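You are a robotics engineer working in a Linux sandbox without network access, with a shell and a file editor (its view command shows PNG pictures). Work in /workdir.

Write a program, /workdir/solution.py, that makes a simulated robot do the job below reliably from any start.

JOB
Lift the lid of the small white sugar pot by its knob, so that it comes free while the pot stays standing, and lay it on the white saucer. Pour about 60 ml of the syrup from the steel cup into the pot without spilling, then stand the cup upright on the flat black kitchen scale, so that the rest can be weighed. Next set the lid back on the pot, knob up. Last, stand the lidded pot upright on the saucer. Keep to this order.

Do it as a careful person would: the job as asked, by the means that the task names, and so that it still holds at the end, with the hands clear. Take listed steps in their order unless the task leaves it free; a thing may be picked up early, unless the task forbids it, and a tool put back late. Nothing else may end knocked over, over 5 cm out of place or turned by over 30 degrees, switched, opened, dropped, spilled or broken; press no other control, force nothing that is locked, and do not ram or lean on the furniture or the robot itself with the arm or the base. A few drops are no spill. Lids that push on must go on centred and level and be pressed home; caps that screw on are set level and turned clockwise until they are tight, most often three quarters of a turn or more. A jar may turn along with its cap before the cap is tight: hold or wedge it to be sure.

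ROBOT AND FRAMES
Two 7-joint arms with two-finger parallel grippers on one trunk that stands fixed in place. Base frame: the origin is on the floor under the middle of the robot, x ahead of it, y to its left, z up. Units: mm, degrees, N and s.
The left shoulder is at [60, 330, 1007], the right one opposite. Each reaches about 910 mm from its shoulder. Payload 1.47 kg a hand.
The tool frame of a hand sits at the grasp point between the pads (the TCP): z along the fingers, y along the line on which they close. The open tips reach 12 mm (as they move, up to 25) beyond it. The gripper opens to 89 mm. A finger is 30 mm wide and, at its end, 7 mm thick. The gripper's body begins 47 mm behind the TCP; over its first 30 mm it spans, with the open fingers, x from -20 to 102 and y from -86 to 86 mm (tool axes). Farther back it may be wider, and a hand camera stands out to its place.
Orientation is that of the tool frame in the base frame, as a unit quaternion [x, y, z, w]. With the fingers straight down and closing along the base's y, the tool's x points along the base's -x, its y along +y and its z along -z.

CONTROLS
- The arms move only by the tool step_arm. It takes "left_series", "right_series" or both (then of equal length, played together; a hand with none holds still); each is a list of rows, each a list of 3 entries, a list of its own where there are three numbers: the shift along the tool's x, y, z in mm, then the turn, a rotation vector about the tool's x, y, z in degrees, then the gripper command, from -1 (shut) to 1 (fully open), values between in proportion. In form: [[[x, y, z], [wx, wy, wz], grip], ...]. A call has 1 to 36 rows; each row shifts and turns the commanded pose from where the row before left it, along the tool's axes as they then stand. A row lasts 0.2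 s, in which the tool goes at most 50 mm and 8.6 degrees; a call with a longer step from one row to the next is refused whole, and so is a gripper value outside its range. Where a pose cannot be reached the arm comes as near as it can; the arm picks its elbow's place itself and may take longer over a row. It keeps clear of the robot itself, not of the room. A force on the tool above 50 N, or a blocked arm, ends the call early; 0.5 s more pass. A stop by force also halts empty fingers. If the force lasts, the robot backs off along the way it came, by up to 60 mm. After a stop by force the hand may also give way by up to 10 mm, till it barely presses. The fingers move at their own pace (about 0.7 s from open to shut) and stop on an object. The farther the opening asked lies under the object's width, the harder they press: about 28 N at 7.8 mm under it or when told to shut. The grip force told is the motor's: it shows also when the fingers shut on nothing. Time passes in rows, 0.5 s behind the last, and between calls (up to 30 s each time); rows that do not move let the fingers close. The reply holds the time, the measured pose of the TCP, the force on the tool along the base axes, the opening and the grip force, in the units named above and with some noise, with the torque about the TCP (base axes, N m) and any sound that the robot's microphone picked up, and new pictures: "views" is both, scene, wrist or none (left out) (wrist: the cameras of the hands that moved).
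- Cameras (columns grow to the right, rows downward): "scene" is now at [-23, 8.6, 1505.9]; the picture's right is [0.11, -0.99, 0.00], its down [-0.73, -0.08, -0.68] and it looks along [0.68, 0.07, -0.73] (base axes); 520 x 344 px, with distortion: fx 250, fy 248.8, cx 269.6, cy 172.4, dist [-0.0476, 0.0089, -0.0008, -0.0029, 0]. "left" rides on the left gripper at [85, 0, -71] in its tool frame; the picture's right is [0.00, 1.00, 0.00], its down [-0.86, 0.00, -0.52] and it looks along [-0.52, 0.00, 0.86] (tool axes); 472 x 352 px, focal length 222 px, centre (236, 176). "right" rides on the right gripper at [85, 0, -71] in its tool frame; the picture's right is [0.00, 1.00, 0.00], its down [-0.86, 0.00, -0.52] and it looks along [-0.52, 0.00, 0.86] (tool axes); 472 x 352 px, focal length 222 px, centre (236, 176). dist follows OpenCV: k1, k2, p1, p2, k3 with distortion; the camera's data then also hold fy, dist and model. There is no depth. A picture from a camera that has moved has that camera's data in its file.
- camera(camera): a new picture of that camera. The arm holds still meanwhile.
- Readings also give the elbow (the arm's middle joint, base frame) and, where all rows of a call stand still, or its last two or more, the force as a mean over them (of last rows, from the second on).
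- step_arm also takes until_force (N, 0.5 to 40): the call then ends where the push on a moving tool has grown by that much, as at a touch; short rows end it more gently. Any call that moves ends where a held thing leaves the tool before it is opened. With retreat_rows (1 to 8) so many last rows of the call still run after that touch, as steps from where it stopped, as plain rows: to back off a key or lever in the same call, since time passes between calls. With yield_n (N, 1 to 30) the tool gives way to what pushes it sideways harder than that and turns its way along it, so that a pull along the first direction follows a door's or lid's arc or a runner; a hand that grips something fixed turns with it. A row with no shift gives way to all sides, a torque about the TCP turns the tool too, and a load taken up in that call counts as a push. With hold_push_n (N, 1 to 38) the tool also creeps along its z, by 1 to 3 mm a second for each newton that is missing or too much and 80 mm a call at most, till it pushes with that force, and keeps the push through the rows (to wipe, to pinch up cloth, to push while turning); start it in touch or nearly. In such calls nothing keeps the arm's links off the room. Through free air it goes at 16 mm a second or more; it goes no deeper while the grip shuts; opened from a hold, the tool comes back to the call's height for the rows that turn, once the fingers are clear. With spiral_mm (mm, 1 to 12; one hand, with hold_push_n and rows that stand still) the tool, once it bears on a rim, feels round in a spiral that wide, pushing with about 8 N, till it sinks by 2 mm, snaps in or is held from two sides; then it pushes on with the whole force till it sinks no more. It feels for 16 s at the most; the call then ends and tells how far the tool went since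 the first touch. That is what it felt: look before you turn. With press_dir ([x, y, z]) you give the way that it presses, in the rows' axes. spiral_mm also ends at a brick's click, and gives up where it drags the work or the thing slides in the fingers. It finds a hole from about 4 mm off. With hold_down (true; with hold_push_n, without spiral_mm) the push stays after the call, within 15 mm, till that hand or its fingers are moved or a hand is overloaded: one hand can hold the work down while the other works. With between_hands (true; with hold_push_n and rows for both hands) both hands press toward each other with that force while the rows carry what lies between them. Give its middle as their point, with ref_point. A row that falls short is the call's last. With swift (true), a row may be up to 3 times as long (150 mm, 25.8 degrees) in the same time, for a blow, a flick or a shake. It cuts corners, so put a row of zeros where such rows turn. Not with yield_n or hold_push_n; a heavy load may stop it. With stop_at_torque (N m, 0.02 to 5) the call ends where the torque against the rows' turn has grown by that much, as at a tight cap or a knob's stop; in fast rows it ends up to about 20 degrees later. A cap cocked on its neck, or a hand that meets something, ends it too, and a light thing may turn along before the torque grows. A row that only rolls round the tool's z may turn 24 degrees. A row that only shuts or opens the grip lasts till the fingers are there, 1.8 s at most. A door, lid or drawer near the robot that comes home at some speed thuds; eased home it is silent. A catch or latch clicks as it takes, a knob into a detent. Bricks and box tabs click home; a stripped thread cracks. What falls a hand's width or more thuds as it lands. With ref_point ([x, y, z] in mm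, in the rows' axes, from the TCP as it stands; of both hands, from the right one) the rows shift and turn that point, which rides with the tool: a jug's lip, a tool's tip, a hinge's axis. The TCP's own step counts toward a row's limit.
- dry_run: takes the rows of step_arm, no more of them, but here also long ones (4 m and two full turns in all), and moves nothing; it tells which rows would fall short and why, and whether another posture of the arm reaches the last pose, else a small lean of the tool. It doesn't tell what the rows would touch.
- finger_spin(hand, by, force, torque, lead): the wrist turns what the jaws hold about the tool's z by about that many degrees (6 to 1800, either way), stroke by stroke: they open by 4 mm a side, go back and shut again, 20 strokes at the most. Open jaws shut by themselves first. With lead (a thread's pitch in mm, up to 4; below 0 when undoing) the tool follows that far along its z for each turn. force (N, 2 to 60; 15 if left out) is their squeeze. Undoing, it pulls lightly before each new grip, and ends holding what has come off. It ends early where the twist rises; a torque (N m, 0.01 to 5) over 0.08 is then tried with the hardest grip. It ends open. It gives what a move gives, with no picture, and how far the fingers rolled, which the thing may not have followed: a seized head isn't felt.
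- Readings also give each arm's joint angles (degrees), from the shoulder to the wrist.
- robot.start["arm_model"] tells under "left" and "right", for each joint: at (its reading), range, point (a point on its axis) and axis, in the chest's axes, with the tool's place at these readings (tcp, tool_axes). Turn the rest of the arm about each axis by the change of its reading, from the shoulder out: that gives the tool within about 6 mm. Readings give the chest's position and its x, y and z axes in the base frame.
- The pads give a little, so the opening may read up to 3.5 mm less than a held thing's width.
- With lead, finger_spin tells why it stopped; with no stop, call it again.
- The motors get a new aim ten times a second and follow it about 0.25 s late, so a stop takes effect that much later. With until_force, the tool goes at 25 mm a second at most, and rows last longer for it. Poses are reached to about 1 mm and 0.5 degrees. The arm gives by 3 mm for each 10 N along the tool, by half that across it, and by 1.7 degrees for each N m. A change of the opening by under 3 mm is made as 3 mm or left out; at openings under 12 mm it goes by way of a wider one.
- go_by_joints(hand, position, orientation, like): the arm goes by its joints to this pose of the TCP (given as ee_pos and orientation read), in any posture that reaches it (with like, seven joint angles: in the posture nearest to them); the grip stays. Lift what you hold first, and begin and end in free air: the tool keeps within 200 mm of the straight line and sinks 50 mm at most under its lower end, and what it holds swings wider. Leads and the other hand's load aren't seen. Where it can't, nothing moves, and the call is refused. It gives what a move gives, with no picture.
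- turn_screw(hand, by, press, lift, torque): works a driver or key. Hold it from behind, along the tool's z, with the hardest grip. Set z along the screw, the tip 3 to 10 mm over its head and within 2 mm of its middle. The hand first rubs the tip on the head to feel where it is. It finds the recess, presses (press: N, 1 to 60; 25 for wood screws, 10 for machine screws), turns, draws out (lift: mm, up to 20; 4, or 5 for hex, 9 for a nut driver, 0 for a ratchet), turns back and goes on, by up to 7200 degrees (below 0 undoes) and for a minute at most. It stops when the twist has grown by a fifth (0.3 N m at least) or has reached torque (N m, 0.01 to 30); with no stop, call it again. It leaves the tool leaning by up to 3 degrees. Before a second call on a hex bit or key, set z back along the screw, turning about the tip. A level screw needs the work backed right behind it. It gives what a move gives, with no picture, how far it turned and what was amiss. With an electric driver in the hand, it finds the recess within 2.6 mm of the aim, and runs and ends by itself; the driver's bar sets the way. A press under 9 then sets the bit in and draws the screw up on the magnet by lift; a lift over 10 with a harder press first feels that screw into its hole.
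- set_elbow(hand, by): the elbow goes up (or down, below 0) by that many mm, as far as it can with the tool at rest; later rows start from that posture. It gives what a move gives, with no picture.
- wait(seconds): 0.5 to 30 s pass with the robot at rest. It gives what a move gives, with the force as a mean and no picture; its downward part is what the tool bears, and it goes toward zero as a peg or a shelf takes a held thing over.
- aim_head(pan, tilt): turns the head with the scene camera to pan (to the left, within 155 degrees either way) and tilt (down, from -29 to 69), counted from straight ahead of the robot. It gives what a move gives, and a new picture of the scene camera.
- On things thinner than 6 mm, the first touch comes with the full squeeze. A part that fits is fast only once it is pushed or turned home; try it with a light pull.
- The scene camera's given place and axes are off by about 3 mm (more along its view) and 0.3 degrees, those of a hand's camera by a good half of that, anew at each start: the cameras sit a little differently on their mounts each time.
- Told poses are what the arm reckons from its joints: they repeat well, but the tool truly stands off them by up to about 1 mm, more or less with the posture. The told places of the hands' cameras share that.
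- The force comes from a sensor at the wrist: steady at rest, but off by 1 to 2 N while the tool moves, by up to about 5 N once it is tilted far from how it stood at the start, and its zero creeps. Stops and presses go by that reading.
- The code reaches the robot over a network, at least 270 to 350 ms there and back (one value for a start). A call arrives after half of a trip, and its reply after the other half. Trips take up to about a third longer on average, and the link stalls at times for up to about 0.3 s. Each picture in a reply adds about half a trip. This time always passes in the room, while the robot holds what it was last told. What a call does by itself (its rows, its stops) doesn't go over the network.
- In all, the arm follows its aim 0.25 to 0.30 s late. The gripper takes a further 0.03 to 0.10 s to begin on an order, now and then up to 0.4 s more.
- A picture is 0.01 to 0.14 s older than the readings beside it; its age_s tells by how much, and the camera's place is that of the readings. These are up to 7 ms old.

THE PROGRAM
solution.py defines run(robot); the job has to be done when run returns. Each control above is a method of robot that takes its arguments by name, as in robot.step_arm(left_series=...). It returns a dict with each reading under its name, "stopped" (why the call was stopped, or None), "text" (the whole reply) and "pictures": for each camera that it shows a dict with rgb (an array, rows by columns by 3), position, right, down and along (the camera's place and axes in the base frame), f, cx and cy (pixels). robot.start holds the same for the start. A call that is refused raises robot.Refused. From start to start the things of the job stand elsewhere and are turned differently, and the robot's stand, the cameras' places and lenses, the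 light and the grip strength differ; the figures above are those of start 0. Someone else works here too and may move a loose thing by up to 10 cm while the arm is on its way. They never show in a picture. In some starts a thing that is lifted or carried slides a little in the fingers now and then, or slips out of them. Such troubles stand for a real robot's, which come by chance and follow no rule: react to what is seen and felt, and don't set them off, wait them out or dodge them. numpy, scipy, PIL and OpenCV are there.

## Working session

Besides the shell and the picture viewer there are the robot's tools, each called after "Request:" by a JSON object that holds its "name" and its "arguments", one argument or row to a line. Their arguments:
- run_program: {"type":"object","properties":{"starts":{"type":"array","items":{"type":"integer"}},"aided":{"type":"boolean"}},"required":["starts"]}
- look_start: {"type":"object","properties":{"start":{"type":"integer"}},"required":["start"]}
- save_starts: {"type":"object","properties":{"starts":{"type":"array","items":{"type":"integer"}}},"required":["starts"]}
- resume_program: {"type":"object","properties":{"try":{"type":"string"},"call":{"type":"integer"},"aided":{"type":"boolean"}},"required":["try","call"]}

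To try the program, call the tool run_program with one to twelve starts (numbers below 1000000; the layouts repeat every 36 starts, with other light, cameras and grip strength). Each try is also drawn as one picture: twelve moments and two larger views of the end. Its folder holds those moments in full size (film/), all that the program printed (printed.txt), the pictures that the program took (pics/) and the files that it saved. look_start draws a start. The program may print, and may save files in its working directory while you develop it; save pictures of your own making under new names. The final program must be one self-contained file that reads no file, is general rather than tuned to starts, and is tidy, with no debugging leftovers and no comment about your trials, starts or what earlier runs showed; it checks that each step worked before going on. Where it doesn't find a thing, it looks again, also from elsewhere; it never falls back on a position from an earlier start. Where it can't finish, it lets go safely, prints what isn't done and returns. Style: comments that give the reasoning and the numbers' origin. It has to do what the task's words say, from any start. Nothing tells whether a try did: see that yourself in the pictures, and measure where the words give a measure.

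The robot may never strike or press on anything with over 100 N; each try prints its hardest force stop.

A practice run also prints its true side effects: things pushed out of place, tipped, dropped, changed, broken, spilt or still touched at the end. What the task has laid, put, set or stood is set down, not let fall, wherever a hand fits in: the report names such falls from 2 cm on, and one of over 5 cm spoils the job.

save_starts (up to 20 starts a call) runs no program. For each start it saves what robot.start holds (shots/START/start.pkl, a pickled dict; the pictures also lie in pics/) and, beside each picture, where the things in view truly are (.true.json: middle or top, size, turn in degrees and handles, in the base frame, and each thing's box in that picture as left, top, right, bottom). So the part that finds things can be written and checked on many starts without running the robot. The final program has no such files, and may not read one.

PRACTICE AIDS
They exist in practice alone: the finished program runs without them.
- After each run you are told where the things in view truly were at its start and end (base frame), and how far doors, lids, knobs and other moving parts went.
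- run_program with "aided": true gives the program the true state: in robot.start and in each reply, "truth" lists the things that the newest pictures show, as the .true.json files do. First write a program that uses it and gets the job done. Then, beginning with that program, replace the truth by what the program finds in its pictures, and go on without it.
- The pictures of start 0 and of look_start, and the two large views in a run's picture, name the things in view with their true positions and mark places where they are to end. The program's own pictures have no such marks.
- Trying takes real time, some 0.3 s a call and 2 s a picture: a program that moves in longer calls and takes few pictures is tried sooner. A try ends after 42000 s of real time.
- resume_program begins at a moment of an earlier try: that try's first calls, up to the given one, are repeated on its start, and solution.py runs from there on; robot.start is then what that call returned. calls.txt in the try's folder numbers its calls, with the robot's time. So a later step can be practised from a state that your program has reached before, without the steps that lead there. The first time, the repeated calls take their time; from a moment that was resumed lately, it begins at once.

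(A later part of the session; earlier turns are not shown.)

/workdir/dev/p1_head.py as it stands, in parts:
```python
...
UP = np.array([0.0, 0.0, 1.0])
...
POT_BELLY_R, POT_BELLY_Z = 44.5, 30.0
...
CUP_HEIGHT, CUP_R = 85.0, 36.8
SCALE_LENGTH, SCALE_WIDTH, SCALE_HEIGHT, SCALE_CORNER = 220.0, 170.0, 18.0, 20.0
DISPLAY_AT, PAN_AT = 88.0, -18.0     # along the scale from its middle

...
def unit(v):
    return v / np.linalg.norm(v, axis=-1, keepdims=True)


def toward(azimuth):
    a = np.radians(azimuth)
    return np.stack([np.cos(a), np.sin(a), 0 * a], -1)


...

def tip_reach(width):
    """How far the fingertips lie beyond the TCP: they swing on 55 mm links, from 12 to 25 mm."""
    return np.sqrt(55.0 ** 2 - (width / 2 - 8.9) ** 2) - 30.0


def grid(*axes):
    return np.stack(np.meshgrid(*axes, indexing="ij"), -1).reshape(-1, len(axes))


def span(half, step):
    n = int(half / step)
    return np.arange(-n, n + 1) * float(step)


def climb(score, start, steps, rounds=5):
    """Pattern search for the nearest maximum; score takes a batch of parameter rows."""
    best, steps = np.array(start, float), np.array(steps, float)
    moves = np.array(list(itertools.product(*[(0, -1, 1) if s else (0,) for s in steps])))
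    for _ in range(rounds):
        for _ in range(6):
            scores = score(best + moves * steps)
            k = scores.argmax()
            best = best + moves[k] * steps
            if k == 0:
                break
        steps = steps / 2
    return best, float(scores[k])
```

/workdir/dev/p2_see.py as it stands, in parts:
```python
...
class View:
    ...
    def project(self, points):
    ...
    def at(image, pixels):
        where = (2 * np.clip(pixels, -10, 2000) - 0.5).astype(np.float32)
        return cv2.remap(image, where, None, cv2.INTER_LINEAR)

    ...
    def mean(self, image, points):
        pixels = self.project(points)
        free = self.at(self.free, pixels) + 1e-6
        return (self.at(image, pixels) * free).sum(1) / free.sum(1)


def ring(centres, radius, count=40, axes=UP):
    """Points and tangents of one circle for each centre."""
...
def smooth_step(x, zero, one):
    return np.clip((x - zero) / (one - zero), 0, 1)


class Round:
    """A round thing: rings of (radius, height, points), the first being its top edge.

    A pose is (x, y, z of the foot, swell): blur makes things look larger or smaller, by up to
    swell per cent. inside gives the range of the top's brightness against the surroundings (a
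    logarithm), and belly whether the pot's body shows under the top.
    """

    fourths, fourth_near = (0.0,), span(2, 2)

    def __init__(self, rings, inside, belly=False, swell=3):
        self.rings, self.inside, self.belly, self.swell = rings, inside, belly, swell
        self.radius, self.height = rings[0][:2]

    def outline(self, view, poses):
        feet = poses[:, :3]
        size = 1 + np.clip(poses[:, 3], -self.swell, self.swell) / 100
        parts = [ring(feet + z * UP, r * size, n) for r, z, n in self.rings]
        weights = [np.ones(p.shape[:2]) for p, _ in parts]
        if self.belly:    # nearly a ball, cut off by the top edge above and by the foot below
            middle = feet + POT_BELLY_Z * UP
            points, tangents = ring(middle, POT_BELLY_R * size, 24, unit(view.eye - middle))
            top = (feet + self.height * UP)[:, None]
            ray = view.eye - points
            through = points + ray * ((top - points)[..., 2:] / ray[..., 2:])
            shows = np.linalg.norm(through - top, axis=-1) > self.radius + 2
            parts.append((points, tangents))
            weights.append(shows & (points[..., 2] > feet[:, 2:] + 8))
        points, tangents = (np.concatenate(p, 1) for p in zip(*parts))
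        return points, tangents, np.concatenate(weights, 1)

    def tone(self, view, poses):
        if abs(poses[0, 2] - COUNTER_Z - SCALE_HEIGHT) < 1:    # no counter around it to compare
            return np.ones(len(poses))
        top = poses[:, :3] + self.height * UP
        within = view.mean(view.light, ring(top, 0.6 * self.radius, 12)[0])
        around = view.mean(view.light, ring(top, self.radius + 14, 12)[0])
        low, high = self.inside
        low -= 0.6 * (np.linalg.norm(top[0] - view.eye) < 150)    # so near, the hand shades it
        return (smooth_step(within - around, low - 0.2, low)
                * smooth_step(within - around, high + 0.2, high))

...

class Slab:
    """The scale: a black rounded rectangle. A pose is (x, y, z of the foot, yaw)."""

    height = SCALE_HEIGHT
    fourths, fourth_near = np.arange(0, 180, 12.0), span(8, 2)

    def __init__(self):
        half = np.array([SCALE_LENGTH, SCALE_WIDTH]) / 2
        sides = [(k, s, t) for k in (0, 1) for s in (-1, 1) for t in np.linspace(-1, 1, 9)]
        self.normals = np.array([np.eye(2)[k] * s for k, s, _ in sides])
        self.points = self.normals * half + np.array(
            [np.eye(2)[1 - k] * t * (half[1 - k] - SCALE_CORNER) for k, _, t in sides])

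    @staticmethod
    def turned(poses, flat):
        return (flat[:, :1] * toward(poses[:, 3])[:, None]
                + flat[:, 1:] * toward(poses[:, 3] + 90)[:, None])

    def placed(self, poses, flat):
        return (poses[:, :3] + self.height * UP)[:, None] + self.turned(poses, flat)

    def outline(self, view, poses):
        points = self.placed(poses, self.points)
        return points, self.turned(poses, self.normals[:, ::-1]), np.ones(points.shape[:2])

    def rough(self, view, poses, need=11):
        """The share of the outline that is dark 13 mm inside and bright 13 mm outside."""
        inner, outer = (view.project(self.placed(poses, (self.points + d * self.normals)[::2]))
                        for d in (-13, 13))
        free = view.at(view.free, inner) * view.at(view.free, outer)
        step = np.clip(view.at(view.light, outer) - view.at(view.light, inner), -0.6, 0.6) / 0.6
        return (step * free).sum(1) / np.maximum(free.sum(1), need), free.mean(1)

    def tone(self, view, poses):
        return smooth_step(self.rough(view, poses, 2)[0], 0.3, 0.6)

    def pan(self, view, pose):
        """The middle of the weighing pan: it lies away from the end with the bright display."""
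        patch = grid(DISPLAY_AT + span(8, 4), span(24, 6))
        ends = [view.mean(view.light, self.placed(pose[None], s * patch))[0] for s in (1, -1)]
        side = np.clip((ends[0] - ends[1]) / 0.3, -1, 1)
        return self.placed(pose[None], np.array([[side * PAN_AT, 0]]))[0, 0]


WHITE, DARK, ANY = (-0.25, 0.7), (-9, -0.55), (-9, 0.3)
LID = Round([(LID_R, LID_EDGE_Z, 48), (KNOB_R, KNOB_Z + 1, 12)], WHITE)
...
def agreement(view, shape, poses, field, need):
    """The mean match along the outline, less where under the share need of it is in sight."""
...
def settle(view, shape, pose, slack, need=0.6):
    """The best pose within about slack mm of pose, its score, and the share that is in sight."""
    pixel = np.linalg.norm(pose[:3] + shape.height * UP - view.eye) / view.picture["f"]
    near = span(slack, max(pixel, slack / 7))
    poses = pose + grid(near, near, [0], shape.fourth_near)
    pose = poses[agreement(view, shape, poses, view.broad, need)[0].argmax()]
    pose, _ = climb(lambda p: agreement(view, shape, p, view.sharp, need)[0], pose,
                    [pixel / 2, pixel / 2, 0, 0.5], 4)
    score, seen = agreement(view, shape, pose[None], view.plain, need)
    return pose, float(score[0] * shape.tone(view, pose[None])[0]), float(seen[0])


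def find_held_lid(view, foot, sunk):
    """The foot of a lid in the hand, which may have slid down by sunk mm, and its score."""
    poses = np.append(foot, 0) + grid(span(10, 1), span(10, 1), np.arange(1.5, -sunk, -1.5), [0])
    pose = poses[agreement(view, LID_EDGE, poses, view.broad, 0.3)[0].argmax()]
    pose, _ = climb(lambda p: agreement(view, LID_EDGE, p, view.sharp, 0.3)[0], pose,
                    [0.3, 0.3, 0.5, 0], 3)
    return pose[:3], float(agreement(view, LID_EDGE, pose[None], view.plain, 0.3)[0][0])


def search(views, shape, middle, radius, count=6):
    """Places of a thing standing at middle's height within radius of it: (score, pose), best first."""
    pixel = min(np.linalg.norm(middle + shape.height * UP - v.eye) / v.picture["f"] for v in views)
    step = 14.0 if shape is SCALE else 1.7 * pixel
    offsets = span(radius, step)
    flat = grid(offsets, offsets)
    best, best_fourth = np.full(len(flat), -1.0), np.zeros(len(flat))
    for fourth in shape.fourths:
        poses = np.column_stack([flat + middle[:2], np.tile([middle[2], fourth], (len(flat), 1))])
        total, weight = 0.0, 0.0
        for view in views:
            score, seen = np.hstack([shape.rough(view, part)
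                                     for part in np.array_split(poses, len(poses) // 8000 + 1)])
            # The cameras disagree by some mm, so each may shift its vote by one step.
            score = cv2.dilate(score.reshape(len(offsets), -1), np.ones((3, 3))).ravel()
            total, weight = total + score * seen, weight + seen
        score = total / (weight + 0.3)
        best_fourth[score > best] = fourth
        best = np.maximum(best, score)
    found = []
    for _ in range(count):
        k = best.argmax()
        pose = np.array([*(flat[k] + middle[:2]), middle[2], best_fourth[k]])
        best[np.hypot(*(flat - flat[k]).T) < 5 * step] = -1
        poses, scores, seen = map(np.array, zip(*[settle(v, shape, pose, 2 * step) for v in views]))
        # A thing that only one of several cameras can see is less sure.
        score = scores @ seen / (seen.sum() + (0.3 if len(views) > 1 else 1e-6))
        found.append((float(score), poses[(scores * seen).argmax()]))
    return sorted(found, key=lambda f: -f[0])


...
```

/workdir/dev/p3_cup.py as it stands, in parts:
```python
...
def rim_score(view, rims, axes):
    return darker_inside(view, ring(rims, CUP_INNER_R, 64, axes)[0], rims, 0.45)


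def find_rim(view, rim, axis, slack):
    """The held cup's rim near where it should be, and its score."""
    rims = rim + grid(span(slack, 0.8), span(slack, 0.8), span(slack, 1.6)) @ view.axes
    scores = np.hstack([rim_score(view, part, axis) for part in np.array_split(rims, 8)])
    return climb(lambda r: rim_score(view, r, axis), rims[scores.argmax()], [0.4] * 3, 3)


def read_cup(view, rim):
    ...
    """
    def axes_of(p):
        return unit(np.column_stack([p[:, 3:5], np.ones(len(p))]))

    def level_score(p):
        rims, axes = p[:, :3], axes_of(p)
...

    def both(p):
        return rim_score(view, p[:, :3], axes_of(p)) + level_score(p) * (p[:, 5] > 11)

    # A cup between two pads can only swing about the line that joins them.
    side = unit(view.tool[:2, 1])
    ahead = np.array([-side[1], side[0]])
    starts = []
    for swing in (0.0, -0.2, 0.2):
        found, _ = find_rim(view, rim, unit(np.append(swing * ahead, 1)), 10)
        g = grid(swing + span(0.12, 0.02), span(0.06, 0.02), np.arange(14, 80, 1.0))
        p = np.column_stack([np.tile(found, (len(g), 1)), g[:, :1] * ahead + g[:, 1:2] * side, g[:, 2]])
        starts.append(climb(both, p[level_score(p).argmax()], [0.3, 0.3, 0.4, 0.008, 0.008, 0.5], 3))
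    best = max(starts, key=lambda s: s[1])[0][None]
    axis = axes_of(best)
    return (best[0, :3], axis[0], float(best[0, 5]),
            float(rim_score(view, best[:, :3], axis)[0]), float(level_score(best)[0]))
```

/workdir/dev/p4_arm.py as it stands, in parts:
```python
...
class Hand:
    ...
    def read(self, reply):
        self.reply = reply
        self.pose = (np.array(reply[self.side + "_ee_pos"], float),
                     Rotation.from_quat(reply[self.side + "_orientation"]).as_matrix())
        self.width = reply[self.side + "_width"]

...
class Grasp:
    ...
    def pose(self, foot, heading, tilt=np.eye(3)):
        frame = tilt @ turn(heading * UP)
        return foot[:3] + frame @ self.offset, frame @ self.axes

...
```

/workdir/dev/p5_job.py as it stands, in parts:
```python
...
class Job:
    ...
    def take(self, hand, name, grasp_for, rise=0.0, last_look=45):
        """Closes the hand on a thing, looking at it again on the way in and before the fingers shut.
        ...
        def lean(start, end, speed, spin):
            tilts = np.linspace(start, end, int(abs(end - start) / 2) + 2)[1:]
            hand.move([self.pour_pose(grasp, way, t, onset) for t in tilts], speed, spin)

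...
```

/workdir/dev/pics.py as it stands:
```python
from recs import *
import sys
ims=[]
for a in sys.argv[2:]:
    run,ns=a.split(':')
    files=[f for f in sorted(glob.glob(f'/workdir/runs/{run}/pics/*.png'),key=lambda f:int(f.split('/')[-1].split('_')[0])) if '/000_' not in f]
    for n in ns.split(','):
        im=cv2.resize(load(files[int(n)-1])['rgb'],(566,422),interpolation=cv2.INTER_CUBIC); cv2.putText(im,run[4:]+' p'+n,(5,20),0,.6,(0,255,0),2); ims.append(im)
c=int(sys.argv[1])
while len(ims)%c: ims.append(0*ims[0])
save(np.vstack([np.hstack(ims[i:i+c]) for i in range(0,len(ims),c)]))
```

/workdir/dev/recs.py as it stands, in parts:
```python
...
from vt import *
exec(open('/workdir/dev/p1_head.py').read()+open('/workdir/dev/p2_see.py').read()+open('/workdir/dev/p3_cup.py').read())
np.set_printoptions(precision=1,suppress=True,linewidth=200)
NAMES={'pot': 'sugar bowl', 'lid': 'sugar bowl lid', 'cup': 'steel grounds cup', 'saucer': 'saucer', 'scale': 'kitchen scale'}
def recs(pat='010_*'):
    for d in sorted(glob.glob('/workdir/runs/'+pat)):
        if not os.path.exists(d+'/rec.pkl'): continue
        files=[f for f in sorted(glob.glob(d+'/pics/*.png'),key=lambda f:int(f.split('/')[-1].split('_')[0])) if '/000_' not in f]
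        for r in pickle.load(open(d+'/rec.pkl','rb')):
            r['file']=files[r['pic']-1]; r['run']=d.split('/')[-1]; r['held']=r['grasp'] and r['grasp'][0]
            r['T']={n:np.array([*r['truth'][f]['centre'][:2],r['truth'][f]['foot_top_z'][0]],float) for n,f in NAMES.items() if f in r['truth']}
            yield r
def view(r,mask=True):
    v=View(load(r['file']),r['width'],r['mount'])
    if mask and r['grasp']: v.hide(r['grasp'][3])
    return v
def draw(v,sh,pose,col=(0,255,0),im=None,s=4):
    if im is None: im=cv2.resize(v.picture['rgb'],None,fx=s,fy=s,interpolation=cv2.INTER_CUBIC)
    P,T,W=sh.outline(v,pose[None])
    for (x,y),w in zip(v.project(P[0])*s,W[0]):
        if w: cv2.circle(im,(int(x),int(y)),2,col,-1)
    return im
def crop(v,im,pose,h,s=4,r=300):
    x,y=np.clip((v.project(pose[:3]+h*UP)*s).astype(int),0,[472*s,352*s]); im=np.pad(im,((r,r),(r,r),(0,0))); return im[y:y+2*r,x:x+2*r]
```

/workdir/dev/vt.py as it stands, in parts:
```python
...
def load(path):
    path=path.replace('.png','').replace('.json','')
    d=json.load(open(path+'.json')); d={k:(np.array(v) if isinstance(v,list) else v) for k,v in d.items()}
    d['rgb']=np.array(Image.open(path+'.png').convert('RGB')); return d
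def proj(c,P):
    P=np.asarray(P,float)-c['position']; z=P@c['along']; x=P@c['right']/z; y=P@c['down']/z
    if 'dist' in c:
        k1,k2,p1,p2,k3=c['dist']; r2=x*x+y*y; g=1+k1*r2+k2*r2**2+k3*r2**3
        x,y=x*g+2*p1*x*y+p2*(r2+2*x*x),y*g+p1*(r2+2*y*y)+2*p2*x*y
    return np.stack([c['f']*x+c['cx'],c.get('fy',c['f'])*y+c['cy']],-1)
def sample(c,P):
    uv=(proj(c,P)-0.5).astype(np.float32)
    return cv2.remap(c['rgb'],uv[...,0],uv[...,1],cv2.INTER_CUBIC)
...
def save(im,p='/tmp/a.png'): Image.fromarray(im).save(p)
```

View /tmp/a.png

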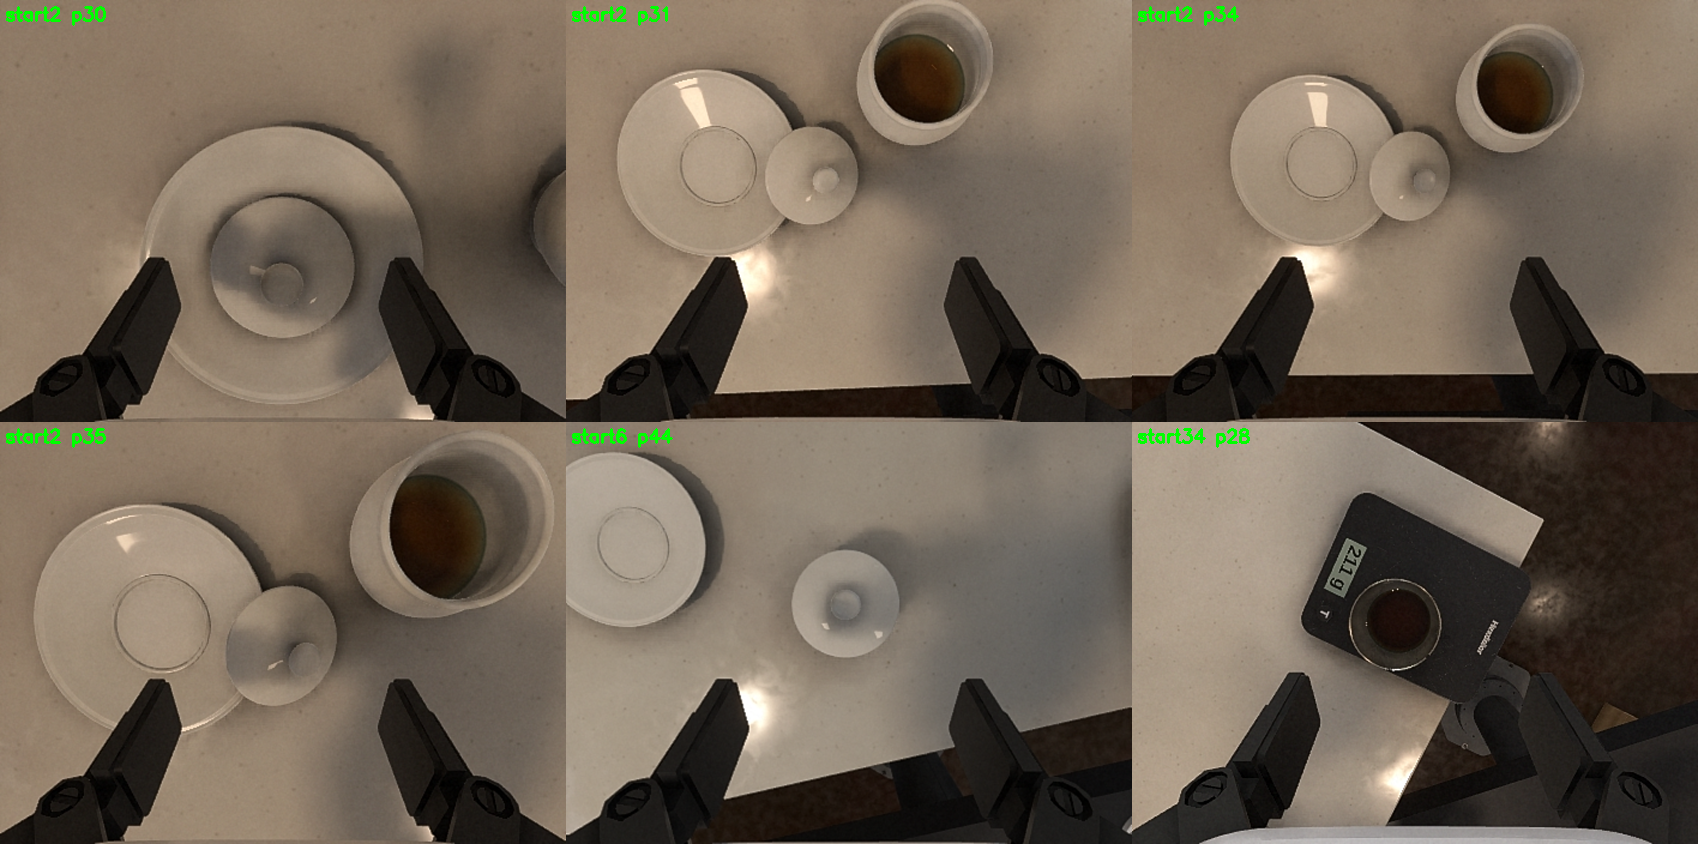

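```bash
cd /workdir; grep "scale" runs/011_start34/dev.log | cut -c1-130 | head -8; for s in 2 3 6 9 19 21 29 34; do echo == $s; grep -E "read_cup|tip |False|take .* (cup|pot)|lower (lid|pot)|held_lid" runs/011_start$s/dev.log | grep -v "looks_open" | cut -d' ' -f4- | sed -E 's/foot \[[^]]*\]//; s/ q \[.*//; s/ dxy.*//; s/depth [0-9.]+ //; s/ sc [0-9.]+( [0-9.]+)?//; s/T\[[^]]*\]//; s/ +/ /g; s/find_held_lid shift/H/; s/read_cup shift/C/' | tr '\n' ';' | cut -c1-720; echo; done; cd dev; python3 pics.py 3 011_start34:12,24,25 011_start9:20,22 011_start3:21
```

```text
11s c7 p3 overview cup[634.9 465.5 900.    0.2] saucer[133.5 597.  900.    0.2] scale[536.9 161.1 900.   44.9] pot[316.5 461.4 900
65s c33 p12 spot scale off 11.5 [548.4 160.8 900.   45. ] sc 0.87 seen 1.00 T[546, 164, 900]t0 err 4.0
128s c65 p24 spot scale off 36.2 [548.1 197.  900.  135.1] sc 0.54 seen 0.36 T[546, 164, 900]t0 err 33.1
131s c67 p25 spot scale off 0.3 [548.2 196.8 900.  135. ] sc 0.79 seen 0.56 T[546, 164, 900]t0 err 32.9
146s c76 p27 spot scale off 35.4 [548.7 161.4 900.   45. ] sc 0.86 seen 1.00 T[546, 164, 900]t0 err 3.8
148s c78 p28 spot scale off 0.5 [548.4 161.  900.   45. ] sc 0.60 seen 1.00 T[546, 164, 900]t0 err 3.8
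148s c78 p28 TROUBLE the cup isn't to be seen on the scale's pan
Trouble: the cup isn't to be seen on the scale's pan
== 2
H [-0.1 0.5 -0.8] w [19.6] t0;lower lid over -0.3;take left cup w 69.7 gf 22.8 pitch 45 spare 439;C [-1.3 0.5 0.9] tilt [-0.9 0.2] V 149.2 t1;tip True way [17.7 82.7] radial -7 to 60.3;C [ 0.7 0.6 -0.7] tilt [0.2 0.7] V 87.0 t1;C [-0.3 0.2 0. ] tilt [0.1 0.5] V 87.8 t0;

== 3
H [-0.8 -1.3 -0.8] w [19.6] t0;lower lid over -0.4;take left cup w 69.2 gf 21.1 pitch 45 spare 293;C [-0.4 -1.1 0.1] tilt [ 0. -0.9] V 149.6 t1;tip True way [ 1.1 66.1] radial -24 to 60.2;C [-0.4 0.3 -0.3] tilt [0.1 0.5] V 93.9 t0;C [ 0.2 -0.1 0. ] tilt [-0.2 -0.2] V 94.3 t0;tip True way [ 1.1 66.1] radial -24 to 61.0;C [-0.7 -0.7 0. ] tilt [-0.1 -0.3] V 90.6 t0;C [ 0.2 -0.7 0.5] tilt [-0.1 0.1] V 91.9 t0;H [-0.1 -0.9 -0.6] w [19.6] t1;lower lid over -0.9;take left pot w 84.8 gf 21.3 pitch 25 spare 223;H [-3.5 0. -1.4] w [84.8] t1;lower pot over 0.1;

== 6
H [-0.1 -0.6 0.6] w [19.6] t1;lower lid over 0.7;take left cup w 69.7 gf 27.3 pitch 45 spare 69;C [-0.3 -0.1 1.9] tilt [0.1 0. ] V 149.6 t1;tip True way [ 1.2 66.2] radial -24 to 60.2;C [ 0.8 0.4 -0.5] tilt [-0.2 0. ] V 92.3 t0;C [-0.6 1. -0.2] tilt [0. 0.1] V 92.7 t0;H [0.6 0.5 1.8] w [19.6] t0;lower lid over 1.5;TROUBLE couldn't take the pot;the pot;take left pot w 85.7 gf 27.7 pitch 25 spare 222;H [ 4.6 0. -13.9] w [77.9] t2;lower pot over 3.0;

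== 9
H [-0.4 -1.4 -0.5] w [19.6] t0;lower lid over -0.1;take right cup w 69.6 gf 27.5 pitch 45 spare 48;C [ 0. -0.1 -1.9] tilt [-0.5 0.3] V 149.2 t0;tip True way [ 52.9 117.9] radial 28 to 60.3;C [ 0. -0.2 -0.5] tilt [-0.3 -0.2] V 94.3 t0;C [0.3 0.1 0.6] tilt [ 0.5 -0.1] V 94.7 t1;tip True way [ 52.9 117.9] radial 28 to 61.3;C [-0.1 -0.7 -0.5] tilt [ 0.2 -0.3] V 88.6 t0;C [ 1.4 -0.2 -0.2] tilt [ 0.5 -0.3] V 89.0 t0;H [ 0.1 -1.2 -0.4] w [19.6] t0;lower lid over -0.8;take left pot w 84.0 gf 27.8 pitch 35 spare 73;H [-0.7 -1.5 -1.5] w [84.0] t1;lower pot over -0.1;

== 19
H [-0.2 -0.2 -1.6] w [19.2] t1;lower lid over -0.4;take right cup w 69.3 gf 27.8 pitch 58 spare 41;C [-0. -0.3 0.2] tilt [-0.2 -1. ] V 150.0 t0;tip True way [ 61.4 126.4] radial 36 to 60.1;C [-0.2 0.8 0.2] tilt [-0.9 0.3] V 89.0 t1;C [-0.4 0.4 -0.7] tilt [0.5 0.2] V 90.2 t2;H [-0.3 0.8 0. ] w [19.2] t0;lower lid over -0.9;take left pot w 84.3 gf 27.4 pitch 25 spare 108;H [-3.5 0.6 -1.2] w [84.3] t0;lower pot over 1.2;

== 21
H [ 0. -1.2 -1.5] w [19.7] t0;lower lid over -1.3;take left cup w 69.6 gf 27.9 pitch 45 spare 124;C [-0.5 -1.4 -0.6] tilt [-0.8 -0.3] V 148.3 t0;tip True way [ 35.9 100.9] radial -9 to 60.4;C [ 0. 0.4 -0.1] tilt [0.2 0.2] V 89.0 t1;C [ 0.8 -0.1 -0.3] tilt [ 0. -0.7] V 90.6 t1;H [-0.4 -0.3 -0.9] w [19.7] t0;lower lid over -1.3;take left pot w 84.4 gf 27.6 pitch 25 spare 167;H [-4.1 -2.5 -1.1] w [84.4] t0;lower pot over 0.2;

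== 29
H [-0.1 -1.4 -2.1] w [20.0] t1;lower lid over -1.5;take left cup w 69.9 gf 23.0 pitch 45 spare 413;C [ 0.1 -1.7 0. ] tilt [-0.1 -1.3] V 149.2 t1;tip True way [24.1 89.1] radial -1 to 60.3;C [0.1 0.6 0. ] tilt [-0.1 0.5] V 90.2 t1;C [-0.1 -0.1 0.4] tilt [-0.1 0.1] V 90.2 t0;H [-0.5 -1.5 -0.5] w [20.0] t1;lower lid over -1.0;take left pot w 85.1 gf 22.5 pitch 26 spare 177;H [ 0.3 -0.8 -1.1] w [85.1] t1;lower pot over 0.1;

== 34
H [ 2.4 -1.1 0.4] w [19.6] t1;lower lid over 0.6;take left cup w 69.9 gf 24.9 pitch 45 spare 292;C [ 2.4 -1.1 2.2] tilt [ 0.8 -0.2] V 150.5 t0;tip True way [ 51.2 116.2] radial 27 to 60.0;C [-0.2 -0.1 -0.3] tilt [-0.5 0.2] V 92.7 t1;C [ 0.1 0.5 -0.5] tilt [0. 0.1] V 93.9 t0;take left cup w 69.9 gf 24.3 pitch 45 spare 378;C [-0.4 -1.3 1.9] tilt [-0.6 0.1] V 93.5 t0;H [ 1.8 -1.5 0.4] w [19.2] t0;lower lid over 0.4;take left pot w 84.7 gf 24.7 pitch 25 spare 460;H [ 1.4 -2.8 0.4] w [84.7] t0;lower pot over 1.5;
```

View /tmp/a.png

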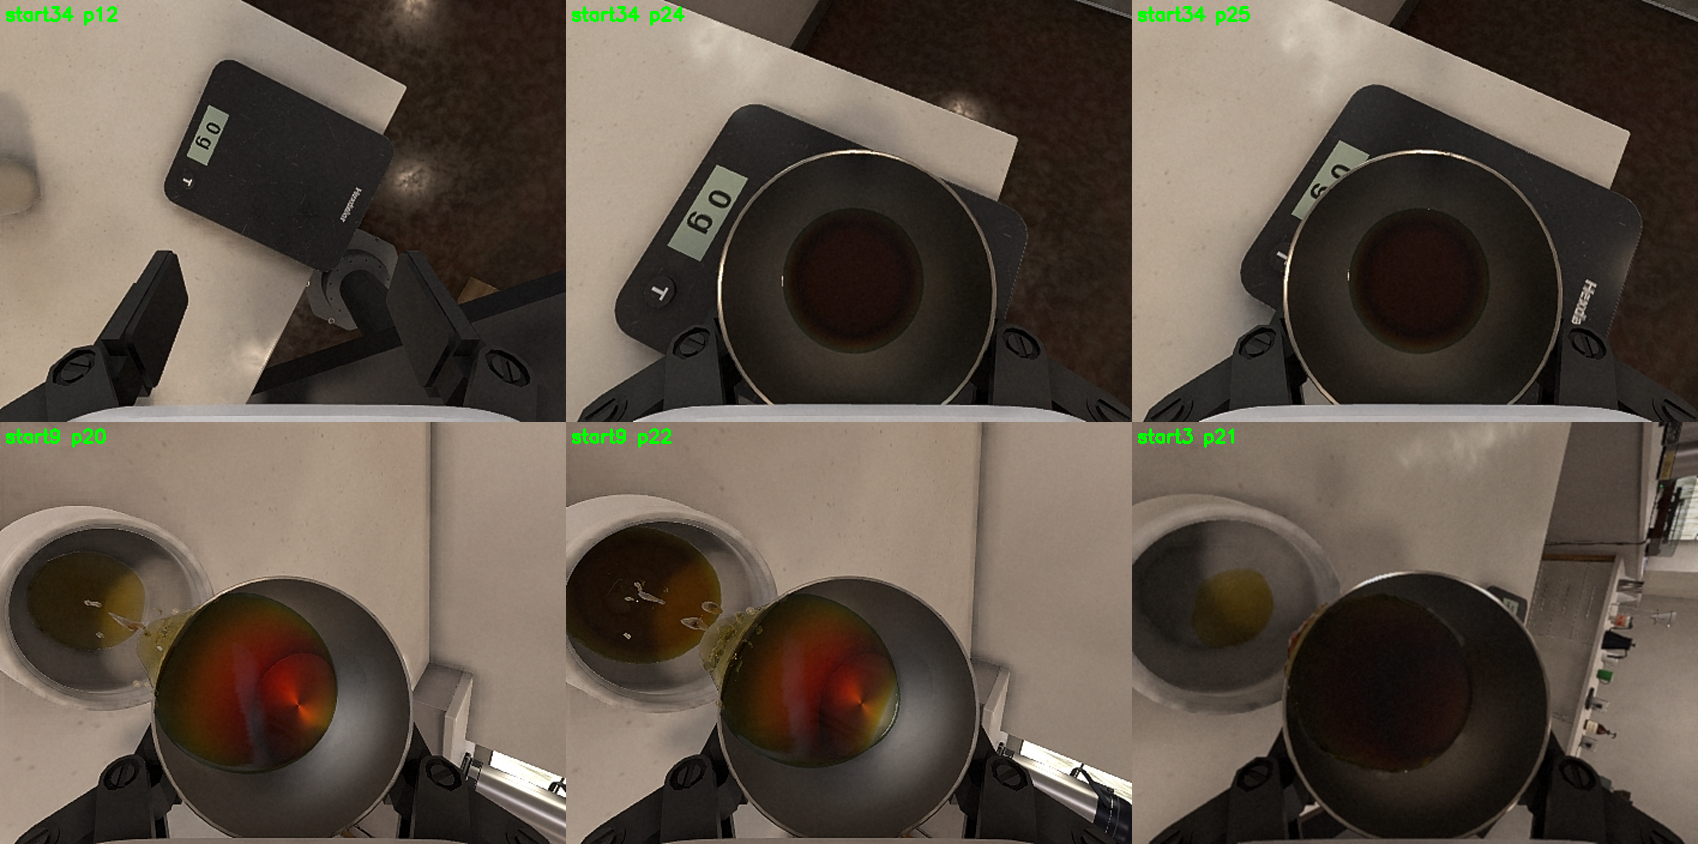

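```bash
cd /workdir/dev
cat > t13.py <<'E'
from recs import *
# display rectangle against the true scale pose
ims=[]
for r in recs('011_*'):
    if r['held'] or 'scale' not in r['T'] or r['pic'] not in (11,12,13): continue
    c=load(r['file']); t=r['T']['scale']+18*UP; u=proj(c,t)
    if not(150<u[0]<320 and 100<u[1]<250): continue
    a=toward(r['truth']['kitchen scale']['yaw']-90); b=np.cross(UP,a)
    U,W=np.meshgrid(np.arange(-100,100,.5),np.arange(-125,125,.5))
    im=sample(c,t+W[...,None]*a+U[...,None]*b).astype(float).mean(2)
    def edges(p,x0):
        g=np.abs(np.gradient(np.log(p+10))); k=[i for i in range(1,len(g)-1) if g[i]>g[i-1] and g[i]>=g[i+1] and g[i]>.1]; return np.array(k)*.5+x0
    print(r['run'],'along',edges(np.median(im[:,140:260],1),-125),'across disp',edges(np.percentile(im[405:435],80,axis=0),-100),'mid',edges(np.median(im[200:300],0),-100))
E
python3 t13.py
```

```text
011_start19 along [-109.   -94.5  -86.5   72.5   98.5  108. ] across disp [-84.  -31.5 -13.5 -12.5  -8.   -6.5  11.   13.5  31.   50.5  54.   56.5  59.   60.   83. ] mid [-84.  83.]
011_start2 along [-108.   -92.   -85.5   73.    74.5  100.   101.5  110. ] across disp [-83.  -29.5 -12.5 -11.   -6.5  -5.   32.   52.5  55.   58.   61.5  85. ] mid [-83.  85.]
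011_start21 along [-107.5  -92.5  -85.    72.5   98.5  107.5] across disp [-81.5 -30.  -12.5 -11.   -7.   -5.5  12.   14.   32.   51.5  54.5  57.   59.   60.5  83. ] mid [-82.5  83. ]
011_start29 along [-107.5  -92.   -85.5   73.    98.   108. ] across disp [-84.5 -32.5 -15.  -13.5  -9.   -7.5   5.    9.5  12.   29.   49.   52.   54.5  57.   81.5] mid [-84.5  81.5]
011_start3 along [-116.5 -110.   -95.   -88.    71.    97.   106. ] across disp [-82.  -30.   -7.   -6.    7.5  12.5  14.   32.   51.   54.5  57.5  60.   61.   83.5] mid [-82.5  84. ]
011_start34 along [-92.  -90.  -86.5  74.   99.  100.5 107.5 109. ] across disp [-88.  -36.5 -35.  -17.5 -16.5 -11.5 -10.5   1.5   2.5   7.5   9.5  26.5  28.   49.5  52.   79.5] mid [-88.   79.5]
011_start6 along [-114.  -108.   -92.   -86.    75.   100.5  110.5] across disp [-84.  -31.  -13.5 -12.   -7.5  -6.   31.   51.   54.5  57.   59.5  84.5] mid [-84.   84.5]
011_start9 along [-109.  -107.5  -92.5  -91.   -88.    70.    71.    96.    97.5  104.5  106. ] across disp [-83.  -30.5 -28.5 -12.5 -11.5  -8.5   4.5   6.   11.5  13.5  15.5  28.   30.   31.   46.5  50.   53.   55.5  82. ] mid [-83.  83.]
```

```bash
cd /workdir/dev; python3 - <<'E'
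def rep(a,b,n=1):
    global s
    assert s.count(a)==n,(s.count(a),a)
    s=s.replace(a,b)
s=open('p1_head.py').read()
rep('220.0, 170.0, 18.0, 20.0','217.0, 167.0, 18.0, 20.0')
rep('DISPLAY_AT, PAN_AT = 88.0, -18.0     # along the scale from its middle','''DISPLAY_AT, PAN_AT = 86.0, -18.0     # along the scale from its middle
DISPLAY_SIZE = 25.6, 62.0''')
rep('''def tip_reach(''','''def level(foot, fourth=0.0):
    """A pose: the foot, a fourth number that depends on the shape, and the two slopes of the axis."""
    return np.array([*foot[:3], fourth, 0.0, 0.0])


def axes_of(slopes):
    return unit(np.concatenate([slopes, np.ones_like(slopes[..., :1])], -1))


def swing(start, end):
    """The shortest turn from one direction to another."""
    return Rotation.align_vectors([end], [start])[0].as_matrix()


def tip_reach(''')
rep('''def climb(''','''def in_parts(score, rows):
    """Scores many rows, in parts that OpenCV can take."""
    return np.hstack([score(part) for part in np.array_split(rows, len(rows) // 4000 + 1)])


def climb(''')
open('p1_head.py','w').write(s)

s=open('p2_see.py').read()
rep('''    A pose is (x, y, z of the foot, swell): blur makes things look larger or smaller, by up to
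    swell per cent. inside''','''    A pose's fourth number is its swell: blur makes things look larger or smaller, by up to
    that many per cent. inside''')
i=s.index('    def outline(self, view, poses):\n        feet'); j=s.index('    def tone(')
s=s[:i]+'''    def outline(self, view, poses):
        feet, axes = poses[:, :3], axes_of(poses[:, 4:])
        size = 1 + np.clip(poses[:, 3], -self.swell, self.swell) / 100
        parts = [ring(feet + z * axes, r * size, n, axes) for r, z, n in self.rings]
        weights = [np.ones(p.shape[:2]) for p, _ in parts]
        if self.belly:    # nearly a ball, cut off by the top edge above and by the foot below
            middle = feet + POT_BELLY_Z * axes
            points, tangents = ring(middle, POT_BELLY_R * size, 24, unit(view.eye - middle))
            from_top, ray = points - (feet + self.height * axes)[:, None], view.eye - points
            under_top = -from_top @ axes[..., None]
            through = from_top + ray * under_top / (ray @ axes[..., None])
            shows = np.linalg.norm(through, axis=-1) > self.radius + 2
            parts.append((points, tangents))
            weights.append(shows & (under_top[..., 0] < self.height - 8))
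        points, tangents = (np.concatenate(p, 1) for p in zip(*parts))
        return points, tangents, np.concatenate(weights, 1)

'''+s[j:]
i=s.index('class Slab:'); j=s.index('WHITE, DARK, ANY')
s=s[:i]+'''class Slab:
    """The scale: a black rectangle with round corners and a bright display at one end.

    A pose's fourth number is the azimuth of that end.
    """

    height = SCALE_HEIGHT
    fourths, fourth_near = np.arange(0, 360, 12.0), span(8, 2)

    def __init__(self):
        def rectangle(size, corner, count):
            half = np.array(size) / 2
            sides = [(np.eye(2)[k] * s, np.eye(2)[1 - k] * t)
                     for k in (0, 1) for s in (-1, 1) for t in np.linspace(-1, 1, count)]
            normals, along = map(np.array, zip(*sides))
            return normals * half + along * (half - corner), normals

        body, outward = rectangle((SCALE_LENGTH, SCALE_WIDTH), SCALE_CORNER, 9)
        display, display_outward = rectangle(DISPLAY_SIZE, 6, 4)
        self.points = np.concatenate([body, display + [DISPLAY_AT, 0]])
        self.tangents = np.concatenate([outward, display_outward])[:, ::-1]
        # Pairs of a dark and a bright point: across the outline, and across the display's edge.
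        lit = grid([DISPLAY_AT], np.linspace(-20, 20, 6))
        self.dark = np.concatenate([(body - 13 * outward)[::2], lit - [30, 0]])
        self.bright = np.concatenate([(body + 13 * outward)[::2], lit])

    @staticmethod
    def turned(poses, flat):
        return (flat[:, :1] * toward(poses[:, 3])[:, None]
                + flat[:, 1:] * toward(poses[:, 3] + 90)[:, None])

    def placed(self, poses, flat):
        return (poses[:, :3] + self.height * UP)[:, None] + self.turned(poses, flat)

    def outline(self, view, poses):
        points = self.placed(poses, self.points)
        return points, self.turned(poses, self.tangents), np.ones(points.shape[:2])

    def rough(self, view, poses, need=14):
        dark, bright = (view.project(self.placed(poses, p)) for p in (self.dark, self.bright))
        free = view.at(view.free, dark) * view.at(view.free, bright)
        step = np.clip(view.at(view.light, bright) - view.at(view.light, dark), -0.6, 0.6) / 0.6
        return (step * free).sum(1) / np.maximum(free.sum(1), need), free.mean(1)

    def tone(self, view, poses):
        return smooth_step(self.rough(view, poses, 2)[0], 0.15, 0.45)


'''+s[j:]
rep('grid(near, near, [0], shape.fourth_near)','grid(near, near, [0], shape.fourth_near, [0], [0])')
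rep('[pixel / 2, pixel / 2, 0, 0.5], 4)','[pixel / 2, pixel / 2, 0, 0.5, 0, 0], 4)')
rep('np.append(foot, 0) + grid(span(10, 1), span(10, 1), np.arange(1.5, -sunk, -1.5), [0])','level(foot) + grid(span(10, 1), span(10, 1), np.arange(1.5, -sunk, -1.5), [0], [0], [0])')
rep('[0.3, 0.3, 0.5, 0], 3)','[0.3, 0.3, 0.5, 0, 0, 0], 3)')
rep('''        poses = np.column_stack([flat + middle[:2], np.tile([middle[2], fourth], (len(flat), 1))])
''','''        poses = level(middle, fourth) + np.pad(flat, ((0, 0), (0, 4)))
''')
rep('''            score, seen = np.hstack([shape.rough(view, part)
                                     for part in np.array_split(poses, len(poses) // 8000 + 1)])
''','''            score, seen = in_parts(lambda p: shape.rough(view, p), poses)
''')
rep('np.array([*(flat[k] + middle[:2]), middle[2], best_fourth[k]])','level(middle + np.append(flat[k], 0), best_fourth[k])')
rep('''def find_held_lid(''','''def settle_leaning(view, shape, pose, slack, lean, need=0.6):
    """As settle, for a fallen thing: its height is free too, and its slopes within lean.

    The size of the lid's edge tells the distance, and the knob's place within it the lean.
    """
    top = pose[:3] + shape.height * axes_of(pose[4:])
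    ray = unit(top - view.eye)
    across = unit(np.cross(ray, view.axes[1]))
    frame = np.array([across, np.cross(ray, across), ray])

    def poses_of(p):    # shifts of the top across and along the ray, and the slopes
        feet = top + p[:, :3] @ frame - shape.height * axes_of(p[:, 3:])
        return np.column_stack([feet, np.zeros(len(p)), p[:, 3:]])

    def score(field):
        return lambda p: agreement(view, shape, poses_of(p), field, need)[0]

    near, slopes = span(slack, slack / 4), span(lean, min(lean / 2, 0.15))
    starts = grid(near, near, span(2 * slack, slack), pose[4] + slopes, pose[5] + slopes)
    starts = starts[np.argsort(-in_parts(score(view.broad), starts))[:24:4]]
    found = [climb(score(view.broad), p, [0.8, 0.8, 3, 0.06, 0.06], 2) for p in starts]
    best, _ = climb(score(view.sharp), max(found, key=lambda f: f[1])[0], [0.3, 0.3, 1, 0.02, 0.02], 3)
    return poses_of(best[None])[0], float(score(view.plain)(best[None])[0])


def find_held_lid(''')
open('p2_see.py','w').write(s)

s=open('p3_cup.py').read()
rep('''    def axes_of(p):
        return unit(np.column_stack([p[:, 3:5], np.ones(len(p))]))

''','')
s=s.replace('axes_of(p)','axes_of(p[:, 3:5])').replace('axes_of(best)','axes_of(best[:, 3:5])')
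s=s.replace('for swing in','for slope in').replace('swing * ahead','slope * ahead').replace('grid(swing +','grid(slope +')
rep('''np.hstack([rim_score(view, part, axis) for part in np.array_split(rims, 8)])''','in_parts(lambda r: rim_score(view, r, axis), rims)')
open('p3_cup.py','w').write(s)
E
cat > t14.py <<'E'
from recs import *
import time
ims=[]
for r in recs('011_start2'):
    if r['pic'] not in (31,33,34,35,36,37,38): continue
    v=view(r); t0=time.time(); F=[]
    for z in (905,925):
        for s,p in search([v],LID,np.array([620,345,z]),130,3):
            F.append(settle_leaning(v,LID,p,8,.6))
    F.sort(key=lambda f:-f[1]); p,s=F[0]; ax=axes_of(p[4:]); t=r['truth']['sugar bowl lid']
    print(r['pic'],f'{np.linalg.norm(v.eye-p[:3]):.0f}',p[:3]+18*ax,'knob',p[:3]+32*ax,f'{np.degrees(np.arccos(ax[2])):.0f}',[round(f[1],2) for f in F],t['centre'],t['handles'],f'{time.time()-t0:.1f}s')
    ims.append(crop(v,draw(v,LID,p),p,9,r=200))
save(np.hstack(ims[:4]))
E
python3 t14.py; sed -n 1,30p t4.py
```

```text
31 227 [613.7 327.  929.3] knob [611.4 320.9 941.7] 28 [0.85, 0.78, 0.78, 0.78, 0.77, 0.77] [614.0, 326.0, 931.0] [[612.0, 320.0, 943.0]] 3.0s
33 280 [682.6 248.1 930.8] knob [684.1 245.6 944.5] 12 [0.86, 0.86, 0.83, 0.83, 0.83, 0.83] [614.0, 326.0, 931.0] [[612.0, 320.0, 943.0]] 2.9s
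34 283 [693.5 235.1 917.5] knob [696.6 231.4 930.6] 20 [0.78, 0.77, 0.77, 0.77, 0.77, 0.77] [614.0, 326.0, 931.0] [[612.0, 320.0, 943.0]] 3.0s
35 215 [688.3 230.5 918.5] knob [690.9 225.4 931.3] 24 [0.76, 0.76, 0.75, 0.73, 0.72, 0.64] [614.0, 326.0, 931.0] [[612.0, 320.0, 943.0]] 3.2s
36 294 [696.2 232.2 907.6] knob [698.8 227.6 920.6] 22 [0.77, 0.77, 0.77, 0.77, 0.76, 0.75] [614.0, 326.0, 931.0] [[612.0, 320.0, 943.0]] 3.0s
37 178 [683.9 241.3 959.3] knob [683.9 241.1 973.3] 1 [0.79, 0.75, 0.75, 0.75, 0.72, 0.62] [614.0, 326.0, 931.0] [[612.0, 320.0, 943.0]] 3.1s
38 283 [693.4 234.9 917.8] knob [696.6 230.9 930.9] 21 [0.81, 0.81, 0.81, 0.81, 0.81, 0.8] [614.0, 326.0, 931.0] [[612.0, 320.0, 943.0]] 3.1s
from data import *; import time
exec(open('p1_head.py').read()+open('p2_see.py').read())
np.set_printoptions(precision=1,suppress=True,linewidth=200)
SH=[(LIDDED_POT,'sugar bowl'),(SAUCER,'saucer'),(CUP,'steel grounds cup'),(SCALE,'kitchen scale')]
for n,d,T in surveys():
    t0=time.time()
    A=[(c,p) for t,o in d['log'] if t=='A' for c,p in o['pictures'].items()]
    V=[View(p,None if c=='scene' else OPEN) for c,p in A]
    me={c:mount_error([v]) for (c,p),v in zip(A,V) if c!='scene'}
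    s=n[-2:]+' '; s2='   '
    for sh,name in SH:
        f=search(V,sh,np.array([550,150,900.]),620)
        o=[a for a,p in f if apart(p,f[0][1])>40]
        s+=f"| {sh.name} e{apart(f[0][1],T[name]):.0f} {f[0][0]:.2f}/{max(o+[0]):.2f} "
        for t,o in d['log']:
            if t==name or (sh is SCALE and 'pan' in t):
                (c,p),=o['pictures'].items(); v=View(p,OPEN,me[c])
                f=search([v],sh,np.array([*T[name][:2]+[20,30],900]),150)
                o=[a for a,p in f if apart(p,f[0][1])>15]
                e=apart(f[0][1],T[name]) if sh is not SCALE else apart(SCALE.pan(v,f[0][1]),T['kitchen scale pan'])
                s2+=f"| {sh.name} e{e:.1f} {f[0][0]:.2f}/{max(o+[0]):.2f} "
    print(s,s2,'%.0fs'%(time.time()-t0))
```

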